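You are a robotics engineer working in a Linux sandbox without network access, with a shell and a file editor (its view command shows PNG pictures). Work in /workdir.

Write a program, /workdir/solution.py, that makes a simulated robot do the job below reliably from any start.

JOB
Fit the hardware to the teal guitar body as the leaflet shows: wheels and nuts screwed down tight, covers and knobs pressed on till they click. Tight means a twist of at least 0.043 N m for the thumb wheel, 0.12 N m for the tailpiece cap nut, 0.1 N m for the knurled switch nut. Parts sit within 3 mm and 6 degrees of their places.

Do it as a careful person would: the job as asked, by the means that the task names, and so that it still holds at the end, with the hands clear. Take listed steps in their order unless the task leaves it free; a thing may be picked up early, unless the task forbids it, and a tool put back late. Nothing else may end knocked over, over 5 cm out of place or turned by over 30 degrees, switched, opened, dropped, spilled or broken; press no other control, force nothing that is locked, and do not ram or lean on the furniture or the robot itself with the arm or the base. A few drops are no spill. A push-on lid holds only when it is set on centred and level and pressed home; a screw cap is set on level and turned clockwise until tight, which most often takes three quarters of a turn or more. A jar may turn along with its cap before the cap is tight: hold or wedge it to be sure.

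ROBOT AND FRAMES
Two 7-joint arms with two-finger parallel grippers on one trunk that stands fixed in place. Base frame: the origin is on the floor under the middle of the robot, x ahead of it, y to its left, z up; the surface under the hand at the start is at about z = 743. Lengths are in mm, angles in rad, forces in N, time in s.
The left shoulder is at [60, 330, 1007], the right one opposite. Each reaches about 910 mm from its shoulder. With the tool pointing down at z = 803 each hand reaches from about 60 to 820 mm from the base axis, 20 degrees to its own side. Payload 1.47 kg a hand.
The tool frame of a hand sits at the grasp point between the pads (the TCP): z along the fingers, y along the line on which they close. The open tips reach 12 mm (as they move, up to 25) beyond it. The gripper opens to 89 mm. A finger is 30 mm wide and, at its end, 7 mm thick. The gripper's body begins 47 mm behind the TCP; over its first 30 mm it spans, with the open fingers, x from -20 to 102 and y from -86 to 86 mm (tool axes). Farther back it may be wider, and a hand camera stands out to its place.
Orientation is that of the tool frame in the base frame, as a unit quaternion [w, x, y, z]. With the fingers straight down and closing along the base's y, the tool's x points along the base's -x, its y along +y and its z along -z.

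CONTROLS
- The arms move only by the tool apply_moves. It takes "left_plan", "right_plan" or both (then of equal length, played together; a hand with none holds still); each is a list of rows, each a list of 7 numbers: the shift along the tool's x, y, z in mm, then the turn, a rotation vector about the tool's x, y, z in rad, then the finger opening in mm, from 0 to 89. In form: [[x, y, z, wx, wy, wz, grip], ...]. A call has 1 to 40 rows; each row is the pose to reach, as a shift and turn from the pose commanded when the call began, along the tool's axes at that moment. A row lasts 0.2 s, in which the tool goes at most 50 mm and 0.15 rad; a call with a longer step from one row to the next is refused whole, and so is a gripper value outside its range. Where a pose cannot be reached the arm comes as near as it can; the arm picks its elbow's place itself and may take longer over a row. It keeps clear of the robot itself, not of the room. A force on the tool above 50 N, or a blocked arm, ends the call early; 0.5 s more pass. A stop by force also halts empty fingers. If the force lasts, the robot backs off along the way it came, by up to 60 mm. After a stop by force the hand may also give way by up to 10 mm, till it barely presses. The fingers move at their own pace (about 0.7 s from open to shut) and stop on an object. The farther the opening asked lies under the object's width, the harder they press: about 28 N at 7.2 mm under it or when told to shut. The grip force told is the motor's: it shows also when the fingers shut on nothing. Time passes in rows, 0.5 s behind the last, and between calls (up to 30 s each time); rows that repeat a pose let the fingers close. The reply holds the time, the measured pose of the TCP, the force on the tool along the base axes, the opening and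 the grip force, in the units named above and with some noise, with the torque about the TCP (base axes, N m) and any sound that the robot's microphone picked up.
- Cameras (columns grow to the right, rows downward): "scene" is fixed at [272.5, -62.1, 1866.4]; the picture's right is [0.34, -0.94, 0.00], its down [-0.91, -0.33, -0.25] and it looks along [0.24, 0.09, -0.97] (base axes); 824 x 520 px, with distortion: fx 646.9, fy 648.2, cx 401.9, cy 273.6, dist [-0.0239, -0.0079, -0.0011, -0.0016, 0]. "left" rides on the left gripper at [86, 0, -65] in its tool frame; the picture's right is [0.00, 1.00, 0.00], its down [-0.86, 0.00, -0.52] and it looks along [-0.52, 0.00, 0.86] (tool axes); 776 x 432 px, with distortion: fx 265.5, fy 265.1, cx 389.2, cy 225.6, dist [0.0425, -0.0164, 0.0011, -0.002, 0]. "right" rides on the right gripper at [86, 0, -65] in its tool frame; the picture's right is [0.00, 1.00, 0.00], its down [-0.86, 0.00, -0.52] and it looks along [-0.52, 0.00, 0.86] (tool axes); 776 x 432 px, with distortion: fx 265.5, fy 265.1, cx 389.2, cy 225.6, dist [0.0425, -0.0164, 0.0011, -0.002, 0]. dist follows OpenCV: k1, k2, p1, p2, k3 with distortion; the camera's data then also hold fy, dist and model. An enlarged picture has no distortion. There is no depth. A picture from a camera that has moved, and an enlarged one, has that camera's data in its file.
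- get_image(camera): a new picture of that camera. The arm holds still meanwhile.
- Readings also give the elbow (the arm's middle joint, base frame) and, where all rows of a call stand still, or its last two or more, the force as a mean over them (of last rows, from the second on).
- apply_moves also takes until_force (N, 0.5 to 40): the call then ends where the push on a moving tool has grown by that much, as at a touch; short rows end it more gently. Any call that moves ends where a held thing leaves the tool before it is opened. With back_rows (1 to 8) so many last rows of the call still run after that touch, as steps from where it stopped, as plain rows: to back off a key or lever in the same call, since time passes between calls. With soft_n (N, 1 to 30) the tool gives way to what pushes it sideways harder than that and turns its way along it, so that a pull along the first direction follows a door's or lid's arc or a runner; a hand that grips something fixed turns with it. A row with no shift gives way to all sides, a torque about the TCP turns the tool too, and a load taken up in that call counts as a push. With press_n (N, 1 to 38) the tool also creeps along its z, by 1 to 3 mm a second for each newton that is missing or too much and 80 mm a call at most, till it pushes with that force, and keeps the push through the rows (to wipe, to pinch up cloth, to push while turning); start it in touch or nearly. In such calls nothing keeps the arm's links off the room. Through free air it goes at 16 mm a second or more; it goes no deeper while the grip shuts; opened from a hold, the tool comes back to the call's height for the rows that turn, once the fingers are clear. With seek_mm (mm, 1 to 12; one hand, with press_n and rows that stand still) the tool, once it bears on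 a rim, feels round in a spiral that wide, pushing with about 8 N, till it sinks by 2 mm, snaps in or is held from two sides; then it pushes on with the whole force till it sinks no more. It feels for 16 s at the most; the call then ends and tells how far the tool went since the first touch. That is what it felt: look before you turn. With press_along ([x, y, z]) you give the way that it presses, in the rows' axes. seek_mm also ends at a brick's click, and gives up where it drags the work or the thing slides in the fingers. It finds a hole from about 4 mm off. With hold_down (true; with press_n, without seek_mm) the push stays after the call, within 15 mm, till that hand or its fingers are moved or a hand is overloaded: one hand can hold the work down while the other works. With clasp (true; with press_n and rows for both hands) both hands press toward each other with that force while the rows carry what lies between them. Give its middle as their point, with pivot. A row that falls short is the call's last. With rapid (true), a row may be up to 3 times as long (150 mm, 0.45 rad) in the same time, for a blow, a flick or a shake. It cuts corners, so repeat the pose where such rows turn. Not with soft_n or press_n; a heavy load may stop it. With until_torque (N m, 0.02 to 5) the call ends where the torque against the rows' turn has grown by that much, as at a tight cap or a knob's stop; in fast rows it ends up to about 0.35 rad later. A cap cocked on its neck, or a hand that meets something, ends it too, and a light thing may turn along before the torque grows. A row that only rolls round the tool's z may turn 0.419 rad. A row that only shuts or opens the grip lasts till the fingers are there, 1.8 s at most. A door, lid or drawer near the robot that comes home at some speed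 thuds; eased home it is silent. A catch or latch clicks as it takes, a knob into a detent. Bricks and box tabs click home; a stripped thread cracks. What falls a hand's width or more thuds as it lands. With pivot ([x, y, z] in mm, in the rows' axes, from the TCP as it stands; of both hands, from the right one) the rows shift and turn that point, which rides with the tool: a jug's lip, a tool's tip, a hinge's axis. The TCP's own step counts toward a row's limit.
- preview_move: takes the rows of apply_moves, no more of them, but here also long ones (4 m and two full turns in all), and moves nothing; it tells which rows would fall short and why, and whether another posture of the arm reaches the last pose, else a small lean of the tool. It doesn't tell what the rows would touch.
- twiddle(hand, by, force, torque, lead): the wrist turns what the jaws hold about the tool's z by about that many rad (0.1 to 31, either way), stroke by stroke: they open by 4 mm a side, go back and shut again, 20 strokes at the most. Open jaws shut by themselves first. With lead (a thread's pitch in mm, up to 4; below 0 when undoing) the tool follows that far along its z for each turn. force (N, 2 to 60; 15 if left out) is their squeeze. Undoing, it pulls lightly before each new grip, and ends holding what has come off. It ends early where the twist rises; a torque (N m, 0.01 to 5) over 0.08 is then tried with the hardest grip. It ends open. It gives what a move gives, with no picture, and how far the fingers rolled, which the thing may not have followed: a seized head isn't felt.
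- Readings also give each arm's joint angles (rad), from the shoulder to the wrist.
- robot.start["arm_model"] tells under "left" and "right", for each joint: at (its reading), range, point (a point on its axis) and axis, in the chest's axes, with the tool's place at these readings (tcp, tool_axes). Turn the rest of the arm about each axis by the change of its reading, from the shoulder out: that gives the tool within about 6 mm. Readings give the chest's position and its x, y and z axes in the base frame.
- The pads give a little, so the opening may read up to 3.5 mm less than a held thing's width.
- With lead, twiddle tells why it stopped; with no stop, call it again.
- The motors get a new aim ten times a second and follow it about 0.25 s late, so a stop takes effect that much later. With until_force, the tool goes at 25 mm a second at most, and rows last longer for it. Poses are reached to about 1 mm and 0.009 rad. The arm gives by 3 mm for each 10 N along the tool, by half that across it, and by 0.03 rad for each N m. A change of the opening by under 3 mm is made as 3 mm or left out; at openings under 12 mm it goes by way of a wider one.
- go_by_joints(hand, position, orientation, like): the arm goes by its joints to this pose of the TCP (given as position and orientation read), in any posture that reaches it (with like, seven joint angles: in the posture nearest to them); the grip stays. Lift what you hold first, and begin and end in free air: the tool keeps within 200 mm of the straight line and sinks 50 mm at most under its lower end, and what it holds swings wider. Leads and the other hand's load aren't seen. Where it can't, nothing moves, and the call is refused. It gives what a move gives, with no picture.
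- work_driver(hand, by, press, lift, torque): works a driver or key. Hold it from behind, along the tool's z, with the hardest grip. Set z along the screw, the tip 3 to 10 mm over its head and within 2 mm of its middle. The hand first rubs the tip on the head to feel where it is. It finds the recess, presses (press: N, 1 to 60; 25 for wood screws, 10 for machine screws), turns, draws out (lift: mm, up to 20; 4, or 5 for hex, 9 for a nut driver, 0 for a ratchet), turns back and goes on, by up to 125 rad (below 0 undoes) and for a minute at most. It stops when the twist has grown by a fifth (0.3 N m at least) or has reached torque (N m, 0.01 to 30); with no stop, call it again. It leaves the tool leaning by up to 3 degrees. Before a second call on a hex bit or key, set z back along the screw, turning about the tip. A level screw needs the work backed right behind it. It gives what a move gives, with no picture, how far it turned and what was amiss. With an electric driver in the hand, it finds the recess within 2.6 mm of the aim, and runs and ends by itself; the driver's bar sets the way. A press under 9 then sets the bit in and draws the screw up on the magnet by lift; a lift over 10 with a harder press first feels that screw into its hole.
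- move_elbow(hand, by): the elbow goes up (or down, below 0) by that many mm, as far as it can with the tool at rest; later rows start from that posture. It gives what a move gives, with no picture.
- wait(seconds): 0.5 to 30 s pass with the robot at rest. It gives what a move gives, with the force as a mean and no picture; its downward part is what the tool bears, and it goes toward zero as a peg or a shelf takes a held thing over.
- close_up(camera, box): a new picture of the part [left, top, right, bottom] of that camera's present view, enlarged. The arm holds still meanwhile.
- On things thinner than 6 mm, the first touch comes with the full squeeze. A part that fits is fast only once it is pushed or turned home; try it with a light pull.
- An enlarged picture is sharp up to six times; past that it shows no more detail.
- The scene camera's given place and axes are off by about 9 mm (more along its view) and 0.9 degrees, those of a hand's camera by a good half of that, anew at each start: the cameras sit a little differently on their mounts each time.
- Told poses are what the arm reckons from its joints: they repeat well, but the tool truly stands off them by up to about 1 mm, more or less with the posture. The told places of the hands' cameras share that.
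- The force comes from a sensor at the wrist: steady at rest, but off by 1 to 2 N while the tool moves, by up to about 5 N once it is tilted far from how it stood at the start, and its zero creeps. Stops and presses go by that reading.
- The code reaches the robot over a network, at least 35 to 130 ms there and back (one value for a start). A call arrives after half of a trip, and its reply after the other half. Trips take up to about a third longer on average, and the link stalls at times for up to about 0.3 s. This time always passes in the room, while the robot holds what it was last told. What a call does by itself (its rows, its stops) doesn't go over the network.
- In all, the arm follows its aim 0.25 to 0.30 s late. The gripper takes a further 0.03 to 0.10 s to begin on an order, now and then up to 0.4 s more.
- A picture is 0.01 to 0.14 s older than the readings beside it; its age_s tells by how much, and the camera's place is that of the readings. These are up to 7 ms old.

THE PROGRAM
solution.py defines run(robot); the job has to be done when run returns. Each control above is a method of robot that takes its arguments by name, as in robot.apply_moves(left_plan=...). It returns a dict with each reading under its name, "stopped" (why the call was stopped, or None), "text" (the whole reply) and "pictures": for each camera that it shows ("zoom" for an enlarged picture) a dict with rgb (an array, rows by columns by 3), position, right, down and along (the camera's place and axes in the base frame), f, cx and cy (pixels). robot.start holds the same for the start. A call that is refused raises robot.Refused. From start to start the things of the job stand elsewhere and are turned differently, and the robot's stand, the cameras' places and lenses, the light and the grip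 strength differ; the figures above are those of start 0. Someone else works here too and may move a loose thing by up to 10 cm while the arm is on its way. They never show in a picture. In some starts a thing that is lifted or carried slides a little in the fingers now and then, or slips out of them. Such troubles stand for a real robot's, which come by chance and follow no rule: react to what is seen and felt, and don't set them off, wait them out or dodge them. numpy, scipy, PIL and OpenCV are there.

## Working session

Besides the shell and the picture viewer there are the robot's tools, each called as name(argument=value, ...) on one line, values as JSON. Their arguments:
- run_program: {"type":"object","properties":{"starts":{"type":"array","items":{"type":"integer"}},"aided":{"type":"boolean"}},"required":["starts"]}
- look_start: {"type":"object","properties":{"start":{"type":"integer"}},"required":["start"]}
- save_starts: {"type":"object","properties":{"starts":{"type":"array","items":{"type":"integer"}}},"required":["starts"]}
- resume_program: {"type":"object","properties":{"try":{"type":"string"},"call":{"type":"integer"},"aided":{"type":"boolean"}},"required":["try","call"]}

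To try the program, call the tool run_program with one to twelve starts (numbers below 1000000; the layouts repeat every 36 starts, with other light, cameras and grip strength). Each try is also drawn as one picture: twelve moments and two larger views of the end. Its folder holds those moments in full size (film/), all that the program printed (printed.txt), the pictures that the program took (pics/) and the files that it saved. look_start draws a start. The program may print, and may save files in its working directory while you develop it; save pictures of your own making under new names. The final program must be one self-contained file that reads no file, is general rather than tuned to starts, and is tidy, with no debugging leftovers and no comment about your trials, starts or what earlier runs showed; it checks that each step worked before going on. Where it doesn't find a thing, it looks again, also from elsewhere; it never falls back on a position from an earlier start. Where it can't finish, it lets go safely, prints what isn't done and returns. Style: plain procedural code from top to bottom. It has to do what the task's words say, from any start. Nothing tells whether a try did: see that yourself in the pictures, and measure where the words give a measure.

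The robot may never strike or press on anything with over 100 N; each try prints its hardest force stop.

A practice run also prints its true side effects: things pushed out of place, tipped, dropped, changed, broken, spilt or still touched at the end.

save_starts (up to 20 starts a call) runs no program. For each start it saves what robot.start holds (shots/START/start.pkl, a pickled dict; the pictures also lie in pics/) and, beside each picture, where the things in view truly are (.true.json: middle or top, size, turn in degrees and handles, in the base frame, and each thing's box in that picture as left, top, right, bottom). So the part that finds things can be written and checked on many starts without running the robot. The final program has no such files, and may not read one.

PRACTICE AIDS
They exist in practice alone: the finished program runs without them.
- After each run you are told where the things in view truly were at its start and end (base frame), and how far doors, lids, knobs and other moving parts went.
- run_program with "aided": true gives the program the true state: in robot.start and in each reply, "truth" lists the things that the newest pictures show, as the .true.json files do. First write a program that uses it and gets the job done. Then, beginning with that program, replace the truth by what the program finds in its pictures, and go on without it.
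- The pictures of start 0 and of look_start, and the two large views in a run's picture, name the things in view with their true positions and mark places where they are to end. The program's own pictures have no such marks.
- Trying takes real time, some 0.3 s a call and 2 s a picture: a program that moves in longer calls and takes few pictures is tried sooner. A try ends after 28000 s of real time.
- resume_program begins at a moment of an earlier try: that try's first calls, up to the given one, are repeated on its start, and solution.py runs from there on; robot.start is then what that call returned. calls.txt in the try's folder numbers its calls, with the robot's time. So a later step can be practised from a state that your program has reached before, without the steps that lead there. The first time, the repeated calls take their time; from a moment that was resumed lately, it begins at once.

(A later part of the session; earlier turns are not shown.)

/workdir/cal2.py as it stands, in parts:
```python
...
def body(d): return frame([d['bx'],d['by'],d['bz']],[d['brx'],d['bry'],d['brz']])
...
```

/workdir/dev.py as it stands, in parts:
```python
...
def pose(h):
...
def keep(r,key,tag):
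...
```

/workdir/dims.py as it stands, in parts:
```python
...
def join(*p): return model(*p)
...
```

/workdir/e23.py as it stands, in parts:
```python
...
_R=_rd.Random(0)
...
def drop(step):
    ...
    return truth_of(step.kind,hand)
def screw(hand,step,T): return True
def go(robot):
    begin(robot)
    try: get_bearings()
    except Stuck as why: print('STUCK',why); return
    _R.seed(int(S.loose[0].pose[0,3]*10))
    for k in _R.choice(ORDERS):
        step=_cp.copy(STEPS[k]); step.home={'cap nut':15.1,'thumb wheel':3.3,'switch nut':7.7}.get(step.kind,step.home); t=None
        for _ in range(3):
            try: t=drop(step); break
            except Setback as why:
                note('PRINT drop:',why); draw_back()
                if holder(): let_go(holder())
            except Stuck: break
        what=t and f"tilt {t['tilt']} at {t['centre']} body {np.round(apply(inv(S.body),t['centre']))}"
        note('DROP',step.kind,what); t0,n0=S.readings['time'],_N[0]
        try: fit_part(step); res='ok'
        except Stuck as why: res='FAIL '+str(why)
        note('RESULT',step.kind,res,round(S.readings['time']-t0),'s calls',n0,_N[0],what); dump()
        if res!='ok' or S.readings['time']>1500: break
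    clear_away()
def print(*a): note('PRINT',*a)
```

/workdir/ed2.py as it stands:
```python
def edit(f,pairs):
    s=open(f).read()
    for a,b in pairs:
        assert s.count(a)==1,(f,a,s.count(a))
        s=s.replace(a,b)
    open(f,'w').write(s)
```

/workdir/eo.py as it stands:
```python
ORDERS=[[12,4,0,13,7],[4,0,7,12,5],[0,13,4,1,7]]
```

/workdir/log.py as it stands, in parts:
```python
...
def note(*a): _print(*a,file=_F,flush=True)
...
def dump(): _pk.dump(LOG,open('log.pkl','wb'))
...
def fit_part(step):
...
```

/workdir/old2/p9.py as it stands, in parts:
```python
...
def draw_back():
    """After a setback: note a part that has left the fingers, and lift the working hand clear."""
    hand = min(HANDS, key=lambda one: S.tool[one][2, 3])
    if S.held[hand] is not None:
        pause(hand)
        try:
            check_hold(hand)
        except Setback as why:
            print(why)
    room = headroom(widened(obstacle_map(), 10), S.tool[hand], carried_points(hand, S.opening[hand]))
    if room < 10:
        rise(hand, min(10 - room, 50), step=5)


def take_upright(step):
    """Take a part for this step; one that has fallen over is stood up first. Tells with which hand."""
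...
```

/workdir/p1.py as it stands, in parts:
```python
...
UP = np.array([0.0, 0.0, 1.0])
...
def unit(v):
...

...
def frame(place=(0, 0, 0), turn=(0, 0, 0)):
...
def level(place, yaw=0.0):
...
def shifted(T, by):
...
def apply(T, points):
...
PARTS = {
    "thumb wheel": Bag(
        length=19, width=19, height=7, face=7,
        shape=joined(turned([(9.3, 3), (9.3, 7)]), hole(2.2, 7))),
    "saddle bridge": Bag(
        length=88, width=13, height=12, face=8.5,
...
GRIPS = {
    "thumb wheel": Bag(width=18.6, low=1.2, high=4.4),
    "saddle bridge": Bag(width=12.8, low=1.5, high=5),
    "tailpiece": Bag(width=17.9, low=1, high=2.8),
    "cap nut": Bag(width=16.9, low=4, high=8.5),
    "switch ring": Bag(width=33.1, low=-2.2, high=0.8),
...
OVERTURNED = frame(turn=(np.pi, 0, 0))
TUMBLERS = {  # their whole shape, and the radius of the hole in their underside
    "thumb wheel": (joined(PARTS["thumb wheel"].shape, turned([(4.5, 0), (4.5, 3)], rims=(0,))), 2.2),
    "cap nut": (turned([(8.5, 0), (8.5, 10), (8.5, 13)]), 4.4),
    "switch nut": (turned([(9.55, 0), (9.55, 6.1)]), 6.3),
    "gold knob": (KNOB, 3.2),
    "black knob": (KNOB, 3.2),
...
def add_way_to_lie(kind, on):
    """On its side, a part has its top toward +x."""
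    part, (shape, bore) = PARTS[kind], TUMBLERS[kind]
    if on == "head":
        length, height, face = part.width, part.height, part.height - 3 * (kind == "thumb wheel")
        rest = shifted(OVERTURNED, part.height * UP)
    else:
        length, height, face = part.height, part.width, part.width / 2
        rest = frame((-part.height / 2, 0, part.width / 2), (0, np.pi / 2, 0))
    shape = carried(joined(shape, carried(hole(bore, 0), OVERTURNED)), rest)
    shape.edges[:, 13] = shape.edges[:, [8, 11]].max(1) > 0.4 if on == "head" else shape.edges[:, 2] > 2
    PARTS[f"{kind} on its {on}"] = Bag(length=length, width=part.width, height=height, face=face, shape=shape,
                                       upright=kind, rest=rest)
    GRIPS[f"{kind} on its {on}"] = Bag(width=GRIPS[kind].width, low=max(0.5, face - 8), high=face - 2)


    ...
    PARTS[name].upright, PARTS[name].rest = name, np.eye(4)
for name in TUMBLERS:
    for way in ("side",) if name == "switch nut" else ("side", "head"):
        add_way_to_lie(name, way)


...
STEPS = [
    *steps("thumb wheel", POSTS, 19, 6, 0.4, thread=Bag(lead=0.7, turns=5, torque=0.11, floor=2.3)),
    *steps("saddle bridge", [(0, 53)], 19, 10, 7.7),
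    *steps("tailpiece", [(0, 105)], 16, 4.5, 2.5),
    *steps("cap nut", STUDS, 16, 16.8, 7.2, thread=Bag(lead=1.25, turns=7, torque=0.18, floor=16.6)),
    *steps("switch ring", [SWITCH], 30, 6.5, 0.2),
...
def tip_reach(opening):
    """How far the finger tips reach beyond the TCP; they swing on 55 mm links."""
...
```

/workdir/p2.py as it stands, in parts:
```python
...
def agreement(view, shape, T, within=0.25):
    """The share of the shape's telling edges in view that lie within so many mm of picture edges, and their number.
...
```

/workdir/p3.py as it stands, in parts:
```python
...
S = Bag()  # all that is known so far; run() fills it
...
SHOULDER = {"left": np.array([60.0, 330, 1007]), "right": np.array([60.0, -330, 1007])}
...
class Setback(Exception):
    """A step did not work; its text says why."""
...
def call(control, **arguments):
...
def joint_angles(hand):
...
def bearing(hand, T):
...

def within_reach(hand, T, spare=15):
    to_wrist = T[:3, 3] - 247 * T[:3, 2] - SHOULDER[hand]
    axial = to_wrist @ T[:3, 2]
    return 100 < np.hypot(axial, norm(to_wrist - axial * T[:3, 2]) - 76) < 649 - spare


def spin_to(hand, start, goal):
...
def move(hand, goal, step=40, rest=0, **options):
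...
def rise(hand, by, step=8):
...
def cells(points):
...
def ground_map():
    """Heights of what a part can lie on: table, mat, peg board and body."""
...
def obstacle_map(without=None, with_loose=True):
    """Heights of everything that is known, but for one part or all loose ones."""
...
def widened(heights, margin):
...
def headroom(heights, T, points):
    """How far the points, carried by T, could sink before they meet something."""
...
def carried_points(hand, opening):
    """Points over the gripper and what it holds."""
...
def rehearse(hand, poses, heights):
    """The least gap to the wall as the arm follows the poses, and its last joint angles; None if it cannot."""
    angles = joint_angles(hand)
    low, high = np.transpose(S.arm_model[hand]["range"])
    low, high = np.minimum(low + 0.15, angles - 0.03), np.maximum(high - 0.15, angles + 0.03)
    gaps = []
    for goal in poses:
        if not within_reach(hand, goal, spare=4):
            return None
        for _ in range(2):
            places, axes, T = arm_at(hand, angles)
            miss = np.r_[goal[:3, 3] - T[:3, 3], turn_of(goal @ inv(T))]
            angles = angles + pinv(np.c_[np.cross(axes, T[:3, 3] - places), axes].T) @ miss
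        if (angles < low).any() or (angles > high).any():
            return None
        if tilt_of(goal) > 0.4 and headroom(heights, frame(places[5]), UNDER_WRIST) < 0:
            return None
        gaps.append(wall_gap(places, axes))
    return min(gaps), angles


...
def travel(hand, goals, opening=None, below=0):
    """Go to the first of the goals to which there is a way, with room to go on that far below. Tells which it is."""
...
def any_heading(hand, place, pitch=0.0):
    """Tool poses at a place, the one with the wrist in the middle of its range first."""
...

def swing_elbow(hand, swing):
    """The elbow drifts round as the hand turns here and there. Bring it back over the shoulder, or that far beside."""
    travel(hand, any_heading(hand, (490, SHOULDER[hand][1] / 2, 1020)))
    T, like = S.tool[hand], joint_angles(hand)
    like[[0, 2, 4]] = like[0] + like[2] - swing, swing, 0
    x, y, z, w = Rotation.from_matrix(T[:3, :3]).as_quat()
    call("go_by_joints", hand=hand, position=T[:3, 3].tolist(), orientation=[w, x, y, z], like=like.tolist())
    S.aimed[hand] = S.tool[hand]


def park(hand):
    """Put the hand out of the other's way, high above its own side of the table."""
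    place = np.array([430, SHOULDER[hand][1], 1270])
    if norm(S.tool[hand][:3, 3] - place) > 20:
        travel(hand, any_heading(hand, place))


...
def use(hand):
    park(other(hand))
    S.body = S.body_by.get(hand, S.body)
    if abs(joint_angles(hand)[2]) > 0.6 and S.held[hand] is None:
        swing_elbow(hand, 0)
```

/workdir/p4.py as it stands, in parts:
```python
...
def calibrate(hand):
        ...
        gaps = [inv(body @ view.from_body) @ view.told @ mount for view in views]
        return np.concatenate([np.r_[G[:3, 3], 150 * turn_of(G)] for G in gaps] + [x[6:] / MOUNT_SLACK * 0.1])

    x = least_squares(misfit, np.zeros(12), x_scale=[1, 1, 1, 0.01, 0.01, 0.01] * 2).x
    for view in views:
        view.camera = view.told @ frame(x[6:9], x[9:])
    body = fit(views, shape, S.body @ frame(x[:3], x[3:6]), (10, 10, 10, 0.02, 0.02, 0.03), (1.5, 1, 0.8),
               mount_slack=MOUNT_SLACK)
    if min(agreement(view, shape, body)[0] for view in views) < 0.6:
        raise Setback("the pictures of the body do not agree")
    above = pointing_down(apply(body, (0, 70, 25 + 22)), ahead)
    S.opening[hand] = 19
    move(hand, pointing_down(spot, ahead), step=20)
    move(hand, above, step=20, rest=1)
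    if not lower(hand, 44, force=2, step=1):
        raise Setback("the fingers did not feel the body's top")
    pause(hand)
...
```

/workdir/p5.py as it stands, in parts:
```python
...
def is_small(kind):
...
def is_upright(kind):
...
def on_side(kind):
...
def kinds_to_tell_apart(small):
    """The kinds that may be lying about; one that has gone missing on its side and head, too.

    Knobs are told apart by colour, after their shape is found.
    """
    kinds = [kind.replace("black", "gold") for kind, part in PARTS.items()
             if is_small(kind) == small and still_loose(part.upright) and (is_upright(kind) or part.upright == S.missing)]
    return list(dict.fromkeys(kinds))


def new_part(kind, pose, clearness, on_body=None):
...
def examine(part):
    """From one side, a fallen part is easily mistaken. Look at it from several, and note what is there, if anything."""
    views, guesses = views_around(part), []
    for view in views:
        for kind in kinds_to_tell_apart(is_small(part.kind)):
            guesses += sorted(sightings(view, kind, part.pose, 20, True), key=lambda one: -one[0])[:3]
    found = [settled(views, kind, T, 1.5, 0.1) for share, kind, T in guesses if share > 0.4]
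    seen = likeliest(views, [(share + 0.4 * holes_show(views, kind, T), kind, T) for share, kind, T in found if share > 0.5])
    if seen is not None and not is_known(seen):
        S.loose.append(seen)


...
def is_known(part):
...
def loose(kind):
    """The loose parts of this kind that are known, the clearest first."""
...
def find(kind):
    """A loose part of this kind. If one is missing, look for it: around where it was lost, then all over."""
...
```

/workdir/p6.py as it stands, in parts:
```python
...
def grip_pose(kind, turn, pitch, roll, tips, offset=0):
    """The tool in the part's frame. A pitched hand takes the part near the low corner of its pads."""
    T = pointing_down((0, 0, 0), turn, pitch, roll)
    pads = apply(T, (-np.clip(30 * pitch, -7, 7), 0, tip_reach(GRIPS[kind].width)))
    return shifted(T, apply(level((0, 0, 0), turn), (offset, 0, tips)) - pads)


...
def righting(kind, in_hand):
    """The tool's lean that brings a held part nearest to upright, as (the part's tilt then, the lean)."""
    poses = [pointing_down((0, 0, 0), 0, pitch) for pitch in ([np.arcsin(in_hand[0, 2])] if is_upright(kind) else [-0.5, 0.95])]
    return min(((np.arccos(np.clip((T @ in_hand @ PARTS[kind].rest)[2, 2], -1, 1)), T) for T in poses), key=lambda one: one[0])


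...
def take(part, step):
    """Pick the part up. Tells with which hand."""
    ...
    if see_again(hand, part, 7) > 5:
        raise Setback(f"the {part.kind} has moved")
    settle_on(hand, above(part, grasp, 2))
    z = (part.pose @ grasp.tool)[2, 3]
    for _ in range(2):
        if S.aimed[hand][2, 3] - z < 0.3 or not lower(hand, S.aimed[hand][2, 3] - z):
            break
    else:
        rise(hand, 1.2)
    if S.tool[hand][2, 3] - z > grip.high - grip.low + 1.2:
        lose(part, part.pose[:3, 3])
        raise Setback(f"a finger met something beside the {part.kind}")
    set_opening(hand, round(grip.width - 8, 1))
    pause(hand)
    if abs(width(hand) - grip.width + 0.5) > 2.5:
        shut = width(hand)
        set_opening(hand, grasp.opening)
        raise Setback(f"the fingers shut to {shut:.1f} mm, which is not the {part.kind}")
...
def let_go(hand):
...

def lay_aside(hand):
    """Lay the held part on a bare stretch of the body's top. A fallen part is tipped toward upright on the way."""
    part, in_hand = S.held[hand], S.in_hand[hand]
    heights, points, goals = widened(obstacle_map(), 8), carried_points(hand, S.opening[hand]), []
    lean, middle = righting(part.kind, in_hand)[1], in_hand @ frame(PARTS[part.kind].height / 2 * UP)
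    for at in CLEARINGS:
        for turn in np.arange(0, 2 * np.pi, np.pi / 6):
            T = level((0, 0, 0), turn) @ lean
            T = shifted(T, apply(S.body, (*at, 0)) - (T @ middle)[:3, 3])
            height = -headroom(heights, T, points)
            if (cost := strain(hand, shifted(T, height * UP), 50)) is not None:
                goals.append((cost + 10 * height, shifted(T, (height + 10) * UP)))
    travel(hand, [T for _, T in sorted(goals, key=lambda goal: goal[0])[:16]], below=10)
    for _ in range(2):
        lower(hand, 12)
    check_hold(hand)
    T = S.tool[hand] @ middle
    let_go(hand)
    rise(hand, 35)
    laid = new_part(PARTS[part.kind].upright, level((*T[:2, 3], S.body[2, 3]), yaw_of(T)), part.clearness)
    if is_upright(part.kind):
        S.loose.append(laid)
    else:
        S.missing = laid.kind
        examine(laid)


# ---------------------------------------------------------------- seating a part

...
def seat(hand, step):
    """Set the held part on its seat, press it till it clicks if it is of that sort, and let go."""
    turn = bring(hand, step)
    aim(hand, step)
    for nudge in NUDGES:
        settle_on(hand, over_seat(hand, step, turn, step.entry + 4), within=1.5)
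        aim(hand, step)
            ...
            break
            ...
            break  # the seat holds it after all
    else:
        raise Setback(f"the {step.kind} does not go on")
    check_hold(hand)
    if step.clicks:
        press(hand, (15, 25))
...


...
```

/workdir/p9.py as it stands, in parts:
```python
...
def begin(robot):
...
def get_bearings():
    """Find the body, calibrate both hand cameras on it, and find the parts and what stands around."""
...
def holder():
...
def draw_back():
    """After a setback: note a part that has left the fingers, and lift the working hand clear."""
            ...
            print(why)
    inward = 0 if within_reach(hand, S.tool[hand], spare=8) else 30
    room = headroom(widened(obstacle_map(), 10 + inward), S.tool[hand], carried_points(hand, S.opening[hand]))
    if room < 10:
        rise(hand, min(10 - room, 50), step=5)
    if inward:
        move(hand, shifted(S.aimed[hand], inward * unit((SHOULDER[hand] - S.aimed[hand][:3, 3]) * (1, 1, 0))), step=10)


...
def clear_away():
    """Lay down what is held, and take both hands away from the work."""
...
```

```bash
cd /workdir && python - <<'EOF'
from ed2 import edit
edit('p4.py',[('''    if min(agreement(view, shape, body)[0] for view in views) < 0.6:''','''    if np.mean([agreement(view, shape, body)[0] for view in views]) < 0.66:''')])
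edit('p3.py',[
('''def within_reach(hand, T, spare=15):
    to_wrist = T[:3, 3] - 247 * T[:3, 2] - SHOULDER[hand]
    axial = to_wrist @ T[:3, 2]
    return 100 < np.hypot(axial, norm(to_wrist - axial * T[:3, 2]) - 76) < 649 - spare
''','''def within_reach(hand, T, spare=15):
    """Whether the arm is long enough for T, and need not reach across close in front of the trunk."""
    to_wrist = T[:3, 3] - 247 * T[:3, 2] - SHOULDER[hand]
    axial, across = to_wrist @ T[:3, 2], -np.sign(SHOULDER[hand][1]) * bearing(hand, T)
    return 100 < np.hypot(axial, norm(to_wrist - axial * T[:3, 2]) - 76) < 649 - spare and across < 1.3 - spare / 200
'''),
('''    low, high = np.transpose(S.arm_model[hand]["range"])
    low, high = np.minimum(low + 0.15, angles - 0.03), np.maximum(high - 0.15, angles + 0.03)
''','''    low, high = np.transpose(S.arm_model[hand]["range"]) + [[0.15], [-0.15]]
    low[4], high[4], low[5] = -2.3, 2.3, 0.12  # beyond these the wrist flips over
    low, high = np.minimum(low, angles - 0.03), np.maximum(high, angles + 0.03)
'''),
('''def swing_elbow(hand, swing):
    """The elbow drifts round as the hand turns here and there. Bring it back over the shoulder, or that far beside."""
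    travel(hand, any_heading(hand, (490, SHOULDER[hand][1] / 2, 1020)))
    T, like = S.tool[hand], joint_angles(hand)
    like[[0, 2, 4]] = like[0] + like[2] - swing, swing, 0
    x, y, z, w = Rotation.from_matrix(T[:3, :3]).as_quat()
    call("go_by_joints", hand=hand, position=T[:3, 3].tolist(), orientation=[w, x, y, z], like=like.tolist())
    S.aimed[hand] = S.tool[hand]


def park(hand):
    """Put the hand out of the other's way, high above its own side of the table."""
    place = np.array([430, SHOULDER[hand][1], 1270])
    if norm(S.tool[hand][:3, 3] - place) > 20:
        travel(hand, any_heading(hand, place))
''','''def is_twisted(hand, drift=1.0):
    """Whether the arm is in a posture from which straight moves may not bring it back."""
    angles = joint_angles(hand)
    return abs(angles[2]) > drift or abs(angles[4]) > 2.4 or angles[5] < 0.05 or not within_reach(hand, S.tool[hand], 3)


def swing_elbow(hand, swing):
    """The elbow drifts round as the hand turns here and there. Bring it back over the shoulder, or that far beside."""
    goals = any_heading(hand, (490, SHOULDER[hand][1] / 2, 1020))
    if is_twisted(hand, 1.4):
        rise(hand, max(0, 1020 - S.aimed[hand][2, 3]), step=20)
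    else:
        travel(hand, goals)
    x, y, z, w = Rotation.from_matrix(goals[0][:3, :3]).as_quat()
    call("go_by_joints", hand=hand, position=goals[0][:3, 3].tolist(), orientation=[w, x, y, z],
         like=[0.37 - swing, -0.06, swing, 1.95, 0, 1.25, 0])
    S.aimed[hand] = S.tool[hand]


def park(hand):
    """Put the hand out of the other's way, high above its own side of the table."""
    place = np.array([430, SHOULDER[hand][1], 1270])
    if norm(S.tool[hand][:3, 3] - place) > 20:
        if is_twisted(hand):
            swing_elbow(hand, 0)
        travel(hand, any_heading(hand, place))
'''),
('''    if abs(joint_angles(hand)[2]) > 0.6 and S.held[hand] is None:
''','''    if is_twisted(hand, 0.6) and S.held[hand] is None:
''')])
edit('p9.py',[('''    inward = 0 if within_reach(hand, S.tool[hand], spare=8) else 30
    room = headroom(widened(obstacle_map(), 10 + inward), S.tool[hand], carried_points(hand, S.opening[hand]))
    if room < 10:
        rise(hand, min(10 - room, 50), step=5)
    if inward:
        move(hand, shifted(S.aimed[hand], inward * unit((SHOULDER[hand] - S.aimed[hand][:3, 3]) * (1, 1, 0))), step=10)
''','''    room = headroom(widened(obstacle_map(), 10), S.tool[hand], carried_points(hand, S.opening[hand]))
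    if room < 10:
        rise(hand, min(10 - room, 50), step=5)
    if is_twisted(hand, 1.2):
        swing_elbow(hand, 0)
''')])
edit('p5.py',[('''    for view in views:
        for kind in kinds_to_tell_apart(is_small(part.kind)):
            guesses +=''','''    for view, kind in product(views, kinds_to_tell_apart(is_small(part.kind))):
        if len(views) > 1 or is_upright(kind):
            guesses +=''')])
EOF
sed -n '/^def examine/,/^def matches_in/p' p5.py
```

```text
def examine(part):
    """From one side, a fallen part is easily mistaken. Look at it from several, and note what is there, if anything."""
    views, guesses = views_around(part), []
    for view, kind in product(views, kinds_to_tell_apart(is_small(part.kind))):
        if len(views) > 1 or is_upright(kind):
            guesses += sorted(sightings(view, kind, part.pose, 20, True), key=lambda one: -one[0])[:3]
    found = [settled(views, kind, T, 1.5, 0.1) for share, kind, T in guesses if share > 0.4]
    seen = likeliest(views, [(share + 0.4 * holes_show(views, kind, T), kind, T) for share, kind, T in found if share > 0.5])
    if seen is not None and not is_known(seen):
        S.loose.append(seen)


def matches_in(flat, kind):
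```

```bash
cd /workdir && python - <<'EOF'
from ed2 import edit
edit('p1.py',[('''    GRIPS[f"{kind} on its {on}"] = Bag(width=GRIPS[kind].width, low=max(0.5, face - 8), high=face - 2)
''','''    low, high = (face - 10, max(face - 5, face / 2)) if on == "head" else (face - 8, face - 2)
    GRIPS[f"{kind} on its {on}"] = Bag(width=GRIPS[kind].width, low=max(0.5, low), high=high)
'''),
('''for name in TUMBLERS:
    for way in ("side",) if name == "switch nut" else ("side", "head"):
        add_way_to_lie(name, way)
''','''for name, way in product(TUMBLERS, ("side", "head")):
    add_way_to_lie(name, way)
''')])
edit('p5.py',[('''    Knobs are told apart by colour, after their shape is found.
    """
    kinds = [kind.replace("black", "gold") for kind, part in PARTS.items()
''','''    Knobs are told apart by colour, after their shape is found. The switch nut looks the same on its head.
    """
    kinds = [kind.replace("black", "gold").replace("switch nut on its head", "switch nut") for kind, part in PARTS.items()
'''),
('''    if seen is not None and not is_known(seen):
        S.loose.append(seen)


def matches_in''','''    if seen is None or is_known(seen):
        return None
    S.loose.append(seen)
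    return seen


def matches_in''')])
edit('p6.py',[('''    pads = apply(T, (-np.clip(30 * pitch, -7, 7), 0, tip_reach(GRIPS[kind].width)))
''','''    most = 11.5 if PARTS[kind].face < 7 and not is_upright(kind) else 7
    pads = apply(T, (-np.clip(30 * pitch, -most, most), 0, tip_reach(GRIPS[kind].width)))
'''),
('''        rise(hand, 1.2)
''','''        rise(hand, min(1.2, (grip.high - grip.low) / 2))
'''),
('''def lay_aside(hand):''','''def top_of(kind, T):
    """The way in which the top of a part points."""
    return (T @ PARTS[kind].rest)[:3, 2]


def note_other_way_up(nut):
    """The switch nut looks the same from both sides, but only its underside takes the thread."""
    if on_side(nut.kind):
        nut.pose = nut.pose @ frame(turn=np.pi * UP)
    else:
        nut.kind = "switch nut on its head"


def lay_aside(hand):'''),
('''    T = S.tool[hand] @ middle
    let_go(hand)
''','''    T, top = S.tool[hand] @ middle, top_of(part.kind, S.tool[hand] @ in_hand)
    let_go(hand)
'''),
('''        S.missing = laid.kind
        examine(laid)
''','''        S.missing = laid.kind
        seen = examine(laid)
        if seen is not None and seen.kind.startswith("switch nut") and top @ top_of(seen.kind, seen.pose) < 0:
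            note_other_way_up(seen)
'''),
('''    else:
        raise Setback(f"the {step.kind} does not go on")
''','''    else:
        if step.kind == "switch nut":
            note_other_way_up(S.held[hand])
        raise Setback(f"the {step.kind} does not go on")
'''),
('''    return min(((np.arccos(np.clip((T @ in_hand @ PARTS[kind].rest)[2, 2], -1, 1)), T) for T in poses), key=lambda one: one[0])
''','''    return min(((np.arccos(np.clip(top_of(kind, T @ in_hand)[2], -1, 1)), T) for T in poses), key=lambda one: one[0])
''')])
s=open('e23.py').read(); head=s[:s.index('def screw(hand,step,T)')]
open('e24.py','w').write(head+'''def screw(hand,step,T): return True
class Timeout(Exception): pass
_call2=call; CAP=[1e9]
def call(control,**a):
    if S.readings['time']>CAP[0]: CAP[0]=1e9; raise Timeout()
    return _call2(control,**a)
def _where():
    f=_sys._getframe(3); out=[]
    while f and len(out)<4:
        if f.f_code.co_name not in('run','_run','_w','fit_part','resume','go','play','move','<module>','_run_code','_run_module_as_main'): out.append(f.f_code.co_name)
        f=f.f_back
    return '<'.join(out)
def told(t):
    c=np.array(t['centre'][:2]); S.missing=NAME[0]
    return examine(new_part(NAME[0],level((*c,ground_map()[tuple(cells(c))])),1))
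NAME=[None]
def go(robot):
    begin(robot)
    try: get_bearings()
    except Stuck as why: print('STUCK',why); return
    _R.seed(int(S.loose[0].pose[0,3]*10))
    for k in _R.choice(ORDERS):
        step=_cp.copy(STEPS[k]); step.home={'cap nut':15.1,'thumb wheel':3.3,'switch nut':7.7}.get(step.kind,step.home); t=None; NAME[0]=step.kind
        if step.kind=='thumb wheel':   # tip it over on purpose, by the program's own means
            _r=globals()['top_of']; _u=globals()['is_upright']; keep={n:PARTS[n].rest for n in PARTS}
            try:
                part=find(step.kind); FORCE[0]=True
                try: hand=take(part,step)
                finally: FORCE[0]=False
                S.held[hand].kind='thumb wheel on its head'; lay_aside(hand)
                for _ in range(3):
                    q=[q for q in loose(step.kind) if q.pose[2,3]>S.body[2,3]-5]
                    if not q or not on_side(q[0].kind): break
                    P=PARTS['thumb wheel on its side']; P.rest=keep['thumb wheel on its side']@OVERTURNED
                    lay_aside(take(q[0],step)); P.rest=keep['thumb wheel on its side']
            except Setback as why: note('PRINT drop:',why); draw_back()
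            for n in PARTS: PARTS[n].rest=keep[n]
            what=str([(q.kind,q.pose[:3,3].round().tolist()) for q in loose(step.kind)])
        elif step.kind=='switch nut':
            find(step.kind).kind='switch nut on its head'; what='mislabelled'
        else:
            for _ in range(3):
                try: t=drop(step); break
                except Setback as why:
                    note('PRINT drop:',why); draw_back()
                    if holder(): let_go(holder())
            what=t and f"tilt {t['tilt']} at {t['centre']} body {np.round(apply(inv(S.body),t['centre']))}"
        note('DROP',step.kind,what); t0,n0=S.readings['time'],_N[0]; CAP[0]=t0+(650 if step.kind=='switch nut' else 350)
        try: fit_part(step); res='ok'
        except Stuck as why: res='FAIL '+str(why)
        except Timeout: res='FAIL time'
        CAP[0]=1e9; note('RESULT',step.kind,res,round(S.readings['time']-t0),'s calls',n0,_N[0],what); dump()
        if res!='ok': break
    clear_away()
def print(*a): note('PRINT',*a)
''')
open('eo.py','w').write('ORDERS=[[0,7],[7,0]]\n')
EOF
./mk log.py e24.py eo.py && python chk.py | grep undefined
```

```text
(no output)
```

run_program(starts=[38,46,50,55], aided=true)

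```text
start 38: the program ran to its end; ended at 835 s after 610 calls; force stops 0; side effects: none; picture: runs/035_start38/film.png
truly, at the start (base frame, mm): saddle bridge middle [544.0, 213.0, 746.0], turned 1.0 degrees; tailpiece middle [671.0, 61.0, 746.0], turned 1.0 degrees; switch ring middle [458.0, 250.0, 756.0], turned -91.0 degrees; soapbar pickup middle [304.0, -396.0, 751.0], turned -82.0 degrees; soapbar pickup middle [425.0, -379.0, 751.0], turned -85.0 degrees; knurled switch nut middle [457.0, 200.0, 756.0], turned -91.0 degrees; soapbar cover middle [737.0, 158.0, 747.0], turned -15.0 degrees; thumb wheel middle [459.0, 150.0, 743.0], turned 143.0 degrees; tailpiece cap nut middle [305.0, 239.0, 747.0], turned -106.0 degrees; soapbar cover middle [610.0, -383.0, 747.0], turned -73.0 degrees; thumb wheel middle [304.0, 320.0, 743.0], turned -26.0 degrees; tailpiece cap nut middle [526.0, 369.0, 747.0], turned 137.0 degrees; gold knob middle [354.0, 309.0, 747.0], turned 84.0 degrees; black knob middle [556.0, 318.0, 747.0], turned -167.0 degrees; gold knob middle [265.0, 192.0, 747.0], turned 171.0 degrees; black knob middle [312.0, 199.0, 747.0], turned -9.0 degrees
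truly, at the end (base frame, mm): saddle bridge middle [544.0, 213.0, 746.0], turned 1.0 degrees; tailpiece middle [671.0, 61.0, 746.0], turned 1.0 degrees; switch ring middle [458.0, 250.0, 756.0], turned -91.0 degrees; soapbar pickup middle [304.0, -396.0, 751.0], turned -82.0 degrees; soapbar pickup middle [425.0, -379.0, 751.0], turned -85.0 degrees; knurled switch nut middle [493.0, 51.0, 788.0], turned -114.0 degrees; soapbar cover middle [737.0, 158.0, 747.0], turned -15.0 degrees; thumb wheel middle [459.0, 150.0, 743.0], turned 143.0 degrees; tailpiece cap nut middle [305.0, 239.0, 747.0], turned -106.0 degrees; soapbar cover middle [610.0, -383.0, 747.0], turned -73.0 degrees; thumb wheel middle [304.0, 320.0, 743.0], turned -26.0 degrees; tailpiece cap nut middle [526.0, 369.0, 747.0], turned 137.0 degrees; gold knob middle [354.0, 309.0, 747.0], turned 84.0 degrees; black knob middle [556.0, 318.0, 747.0], turned -167.0 degrees; gold knob middle [265.0, 192.0, 747.0], turned 171.0 degrees; black knob middle [312.0, 199.0, 747.0], turned -9.0 degrees

start 46: the program ran to its end; ended at 833 s after 699 calls; force stops 0; side effects: none; picture: runs/035_start46/film.png
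truly, at the start (base frame, mm): saddle bridge middle [623.0, 263.0, 746.0], turned 1.0 degrees; tailpiece middle [668.0, 253.0, 746.0], turned 0.0 degrees; switch ring middle [521.0, 287.0, 756.0], turned -90.0 degrees; soapbar pickup middle [341.0, -347.0, 751.0], turned 180.0 degrees; soapbar pickup middle [455.0, -341.0, 751.0], turned -116.0 degrees; knurled switch nut middle [521.0, 237.0, 756.0], turned -90.0 degrees; soapbar cover middle [821.0, 198.0, 747.0], turned 87.0 degrees; thumb wheel middle [680.0, 14.0, 743.0], turned -47.0 degrees; tailpiece cap nut middle [388.0, 229.0, 747.0], turned -102.0 degrees; soapbar cover middle [572.0, -343.0, 747.0], turned -124.0 degrees; thumb wheel middle [732.0, 353.0, 743.0], turned -118.0 degrees; tailpiece cap nut middle [596.0, 359.0, 747.0], turned -108.0 degrees; gold knob middle [502.0, 402.0, 747.0], turned -105.0 degrees; black knob middle [336.0, 227.0, 747.0], turned -149.0 degrees; gold knob middle [481.0, 346.0, 747.0], turned 21.0 degrees; black knob middle [385.0, 394.0, 747.0], turned -55.0 degrees
truly, at the end (base frame, mm): saddle bridge middle [623.0, 263.0, 746.0], turned 1.0 degrees; tailpiece middle [668.0, 253.0, 746.0], turned 0.0 degrees; switch ring middle [521.0, 287.0, 756.0], turned -90.0 degrees; soapbar pickup middle [341.0, -347.0, 751.0], turned 180.0 degrees; soapbar pickup middle [455.0, -341.0, 751.0], turned -116.0 degrees; knurled switch nut middle [572.0, -164.0, 788.0], turned 48.0 degrees; soapbar cover middle [821.0, 198.0, 747.0], turned 87.0 degrees; thumb wheel middle [680.0, 14.0, 743.0], turned -47.0 degrees; tailpiece cap nut middle [388.0, 229.0, 747.0], turned -102.0 degrees; soapbar cover middle [572.0, -343.0, 747.0], turned -124.0 degrees; thumb wheel middle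 [732.0, 353.0, 743.0], turned -118.0 degrees; tailpiece cap nut middle [596.0, 359.0, 747.0], turned -108.0 degrees; gold knob middle [502.0, 402.0, 747.0], turned -105.0 degrees; black knob middle [336.0, 227.0, 747.0], turned -149.0 degrees; gold knob middle [481.0, 346.0, 747.0], turned 21.0 degrees; black knob middle [385.0, 394.0, 747.0], turned -55.0 degrees

start 50: the program ran to its end; ended at 381 s after 308 calls; force stops 0; side effects: none; picture: runs/035_start50/film.png
truly, at the start (base frame, mm): saddle bridge middle [662.0, 403.0, 746.0], turned -151.0 degrees; tailpiece middle [484.0, 393.0, 746.0], turned 36.0 degrees; switch ring middle [508.0, 300.0, 756.0], turned -93.0 degrees; soapbar pickup middle [369.0, -334.0, 751.0], turned -92.0 degrees; soapbar pickup middle [510.0, -353.0, 751.0], turned -94.0 degrees; knurled switch nut middle [506.0, 250.0, 756.0], turned -93.0 degrees; soapbar cover middle [801.0, 292.0, 747.0], turned -146.0 degrees; thumb wheel middle [378.0, 215.0, 743.0], turned 71.0 degrees; tailpiece cap nut middle [565.0, 209.0, 747.0], turned -27.0 degrees; soapbar cover middle [720.0, -278.0, 747.0], turned 132.0 degrees; thumb wheel middle [694.0, 90.0, 743.0], turned -103.0 degrees; tailpiece cap nut middle [363.0, 283.0, 747.0], turned 101.0 degrees; gold knob middle [398.0, 410.0, 747.0], turned -123.0 degrees; black knob middle [336.0, 353.0, 747.0], turned 76.0 degrees; gold knob middle [597.0, 335.0, 747.0], turned -108.0 degrees; black knob middle [671.0, 216.0, 747.0], turned 125.0 degrees
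truly, at the end (base frame, mm): saddle bridge middle [662.0, 403.0, 746.0], turned -151.0 degrees; tailpiece middle [484.0, 393.0, 746.0], turned 36.0 degrees; switch ring middle [508.0, 300.0, 756.0], turned -93.0 degrees; soapbar pickup middle [369.0, -334.0, 751.0], turned -92.0 degrees; soapbar pickup middle [510.0, -353.0, 751.0], turned -94.0 degrees; knurled switch nut middle [572.0, -164.0, 795.0], turned -158.0 degrees; soapbar cover middle [801.0, 292.0, 747.0], turned -146.0 degrees; thumb wheel middle [453.0, -17.0, 792.0], turned 15.0 degrees; tailpiece cap nut middle [565.0, 209.0, 747.0], turned -27.0 degrees; soapbar cover middle [720.0, -278.0, 747.0], turned 132.0 degrees; thumb wheel middle [694.0, 90.0, 743.0], turned -103.0 degrees; tailpiece cap nut middle [363.0, 283.0, 747.0], turned 101.0 degrees; gold knob middle [398.0, 410.0, 747.0], turned -123.0 degrees; black knob middle [336.0, 353.0, 747.0], turned 76.0 degrees; gold knob middle [597.0, 335.0, 747.0], turned -108.0 degrees; black knob middle [671.0, 216.0, 747.0], turned 125.0 degrees

start 55: the program ran to its end; ended at 836 s after 623 calls; force stops 0; side effects: none; picture: runs/035_start55/film.png
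truly, at the start (base frame, mm): saddle bridge middle [464.0, 299.0, 746.0], turned -81.0 degrees; tailpiece middle [679.0, 218.0, 746.0], turned 12.0 degrees; switch ring middle [571.0, 237.0, 756.0], turned -90.0 degrees; soapbar pickup middle [422.0, -410.0, 751.0], turned 103.0 degrees; soapbar pickup middle [526.0, -391.0, 751.0], turned -90.0 degrees; knurled switch nut middle [571.0, 187.0, 756.0], turned -90.0 degrees; soapbar cover middle [578.0, 321.0, 747.0], turned -119.0 degrees; thumb wheel middle [729.0, 14.0, 743.0], turned 90.0 degrees; tailpiece cap nut middle [477.0, 211.0, 755.0], turned -42.0 degrees; soapbar cover middle [791.0, -306.0, 747.0], turned 95.0 degrees; thumb wheel middle [731.0, 221.0, 743.0], turned -2.0 degrees; tailpiece cap nut middle [423.0, 209.0, 747.0], turned 44.0 degrees; gold knob middle [345.0, 107.0, 747.0], turned 67.0 degrees; black knob middle [353.0, 238.0, 747.0], turned 128.0 degrees; gold knob middle [377.0, 170.0, 747.0], turned -81.0 degrees; black knob middle [627.0, 245.0, 747.0], turned -163.0 degrees
truly, at the end (base frame, mm): saddle bridge middle [464.0, 299.0, 746.0], turned -81.0 degrees; tailpiece middle [679.0, 218.0, 746.0], turned 12.0 degrees; switch ring middle [571.0, 237.0, 756.0], turned -90.0 degrees; soapbar pickup middle [422.0, -410.0, 751.0], turned 103.0 degrees; soapbar pickup middle [526.0, -391.0, 751.0], turned -90.0 degrees; knurled switch nut middle [654.0, 1.0, 788.0], turned 167.0 degrees; soapbar cover middle [578.0, 321.0, 747.0], turned -119.0 degrees; thumb wheel middle [729.0, 14.0, 743.0], turned 90.0 degrees; tailpiece cap nut middle [477.0, 211.0, 755.0], turned -42.0 degrees; soapbar cover middle [791.0, -306.0, 747.0], turned 95.0 degrees; thumb wheel middle [731.0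, 221.0, 743.0], turned -2.0 degrees; tailpiece cap nut middle [423.0, 209.0, 747.0], turned 44.0 degrees; gold knob middle [345.0, 107.0, 747.0], turned 67.0 degrees; black knob middle [353.0, 238.0, 747.0], turned 128.0 degrees; gold knob middle [377.0, 170.0, 747.0], turned -81.0 degrees; black knob middle [627.0, 245.0, 747.0], turned -163.0 degrees
```

```bash
cd /workdir; ls; cat mk; wc -l p?.py
```

```text
__pycache__
cal0.py
cal1.py
cal2.py
cal3.py
chk.py
dev.py
dims.py
ds.py
dv.py
e1.py
e10.py
e11.py
e12.py
e13.py
e14.py
e15.py
e16.py
e17.py
e2.py
e20.py
e21.py
e23.py
e24.py
e3.py
e4.py
e5.py
e6.py
e7.py
e8.py
e9.py
ed1.py
ed2.py
ed3.py
eo.py
geo.py
inj.py
lay.py
ld.py
log.py
mk
old
old2
outl.py
outl2.py
p1.py
p2.py
p3.py
p4.py
p5.py
p6.py
p7.py
p9.py
pics
rs
runs
sh.py
shots
solution.py
st.py
start0
t1.py
t10.py
t11.py
t12.py
t13.py
t14.py
t15.py
t16.py
t17.py
t18.py
t19.py
t2.py
t20.py
t21.py
t22.py
t23.py
t24.py
t25.py
t26.py
t27.py
t28.py
t29.py
t3.py
t30.py
t31.py
t32.py
t33.py
t34.py
t35.py
t36.py
t37.py
t38.py
t39.py
t4.py
t40.py
t41.py
t42.py
t43.py
t44.py
t45.py
t46.py
t47.py
t48.py
t49.py
t5.py
t50.py
t51.py
t6.py
t7.py
t8.py
t9.py
tmp
tools.py
tr
#!/bin/bash
cd /workdir; cat p1.py p2.py p3.py p4.py $(ls p5.py p6.py p7.py 2>/dev/null) p9.py "$@" > solution.py && python3 -m py_compile solution.py
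  309 p1.py
  241 p2.py
  461 p3.py
  158 p4.py
  312 p5.py
  377 p6.py
   86 p7.py
  137 p9.py
 2081 total
```

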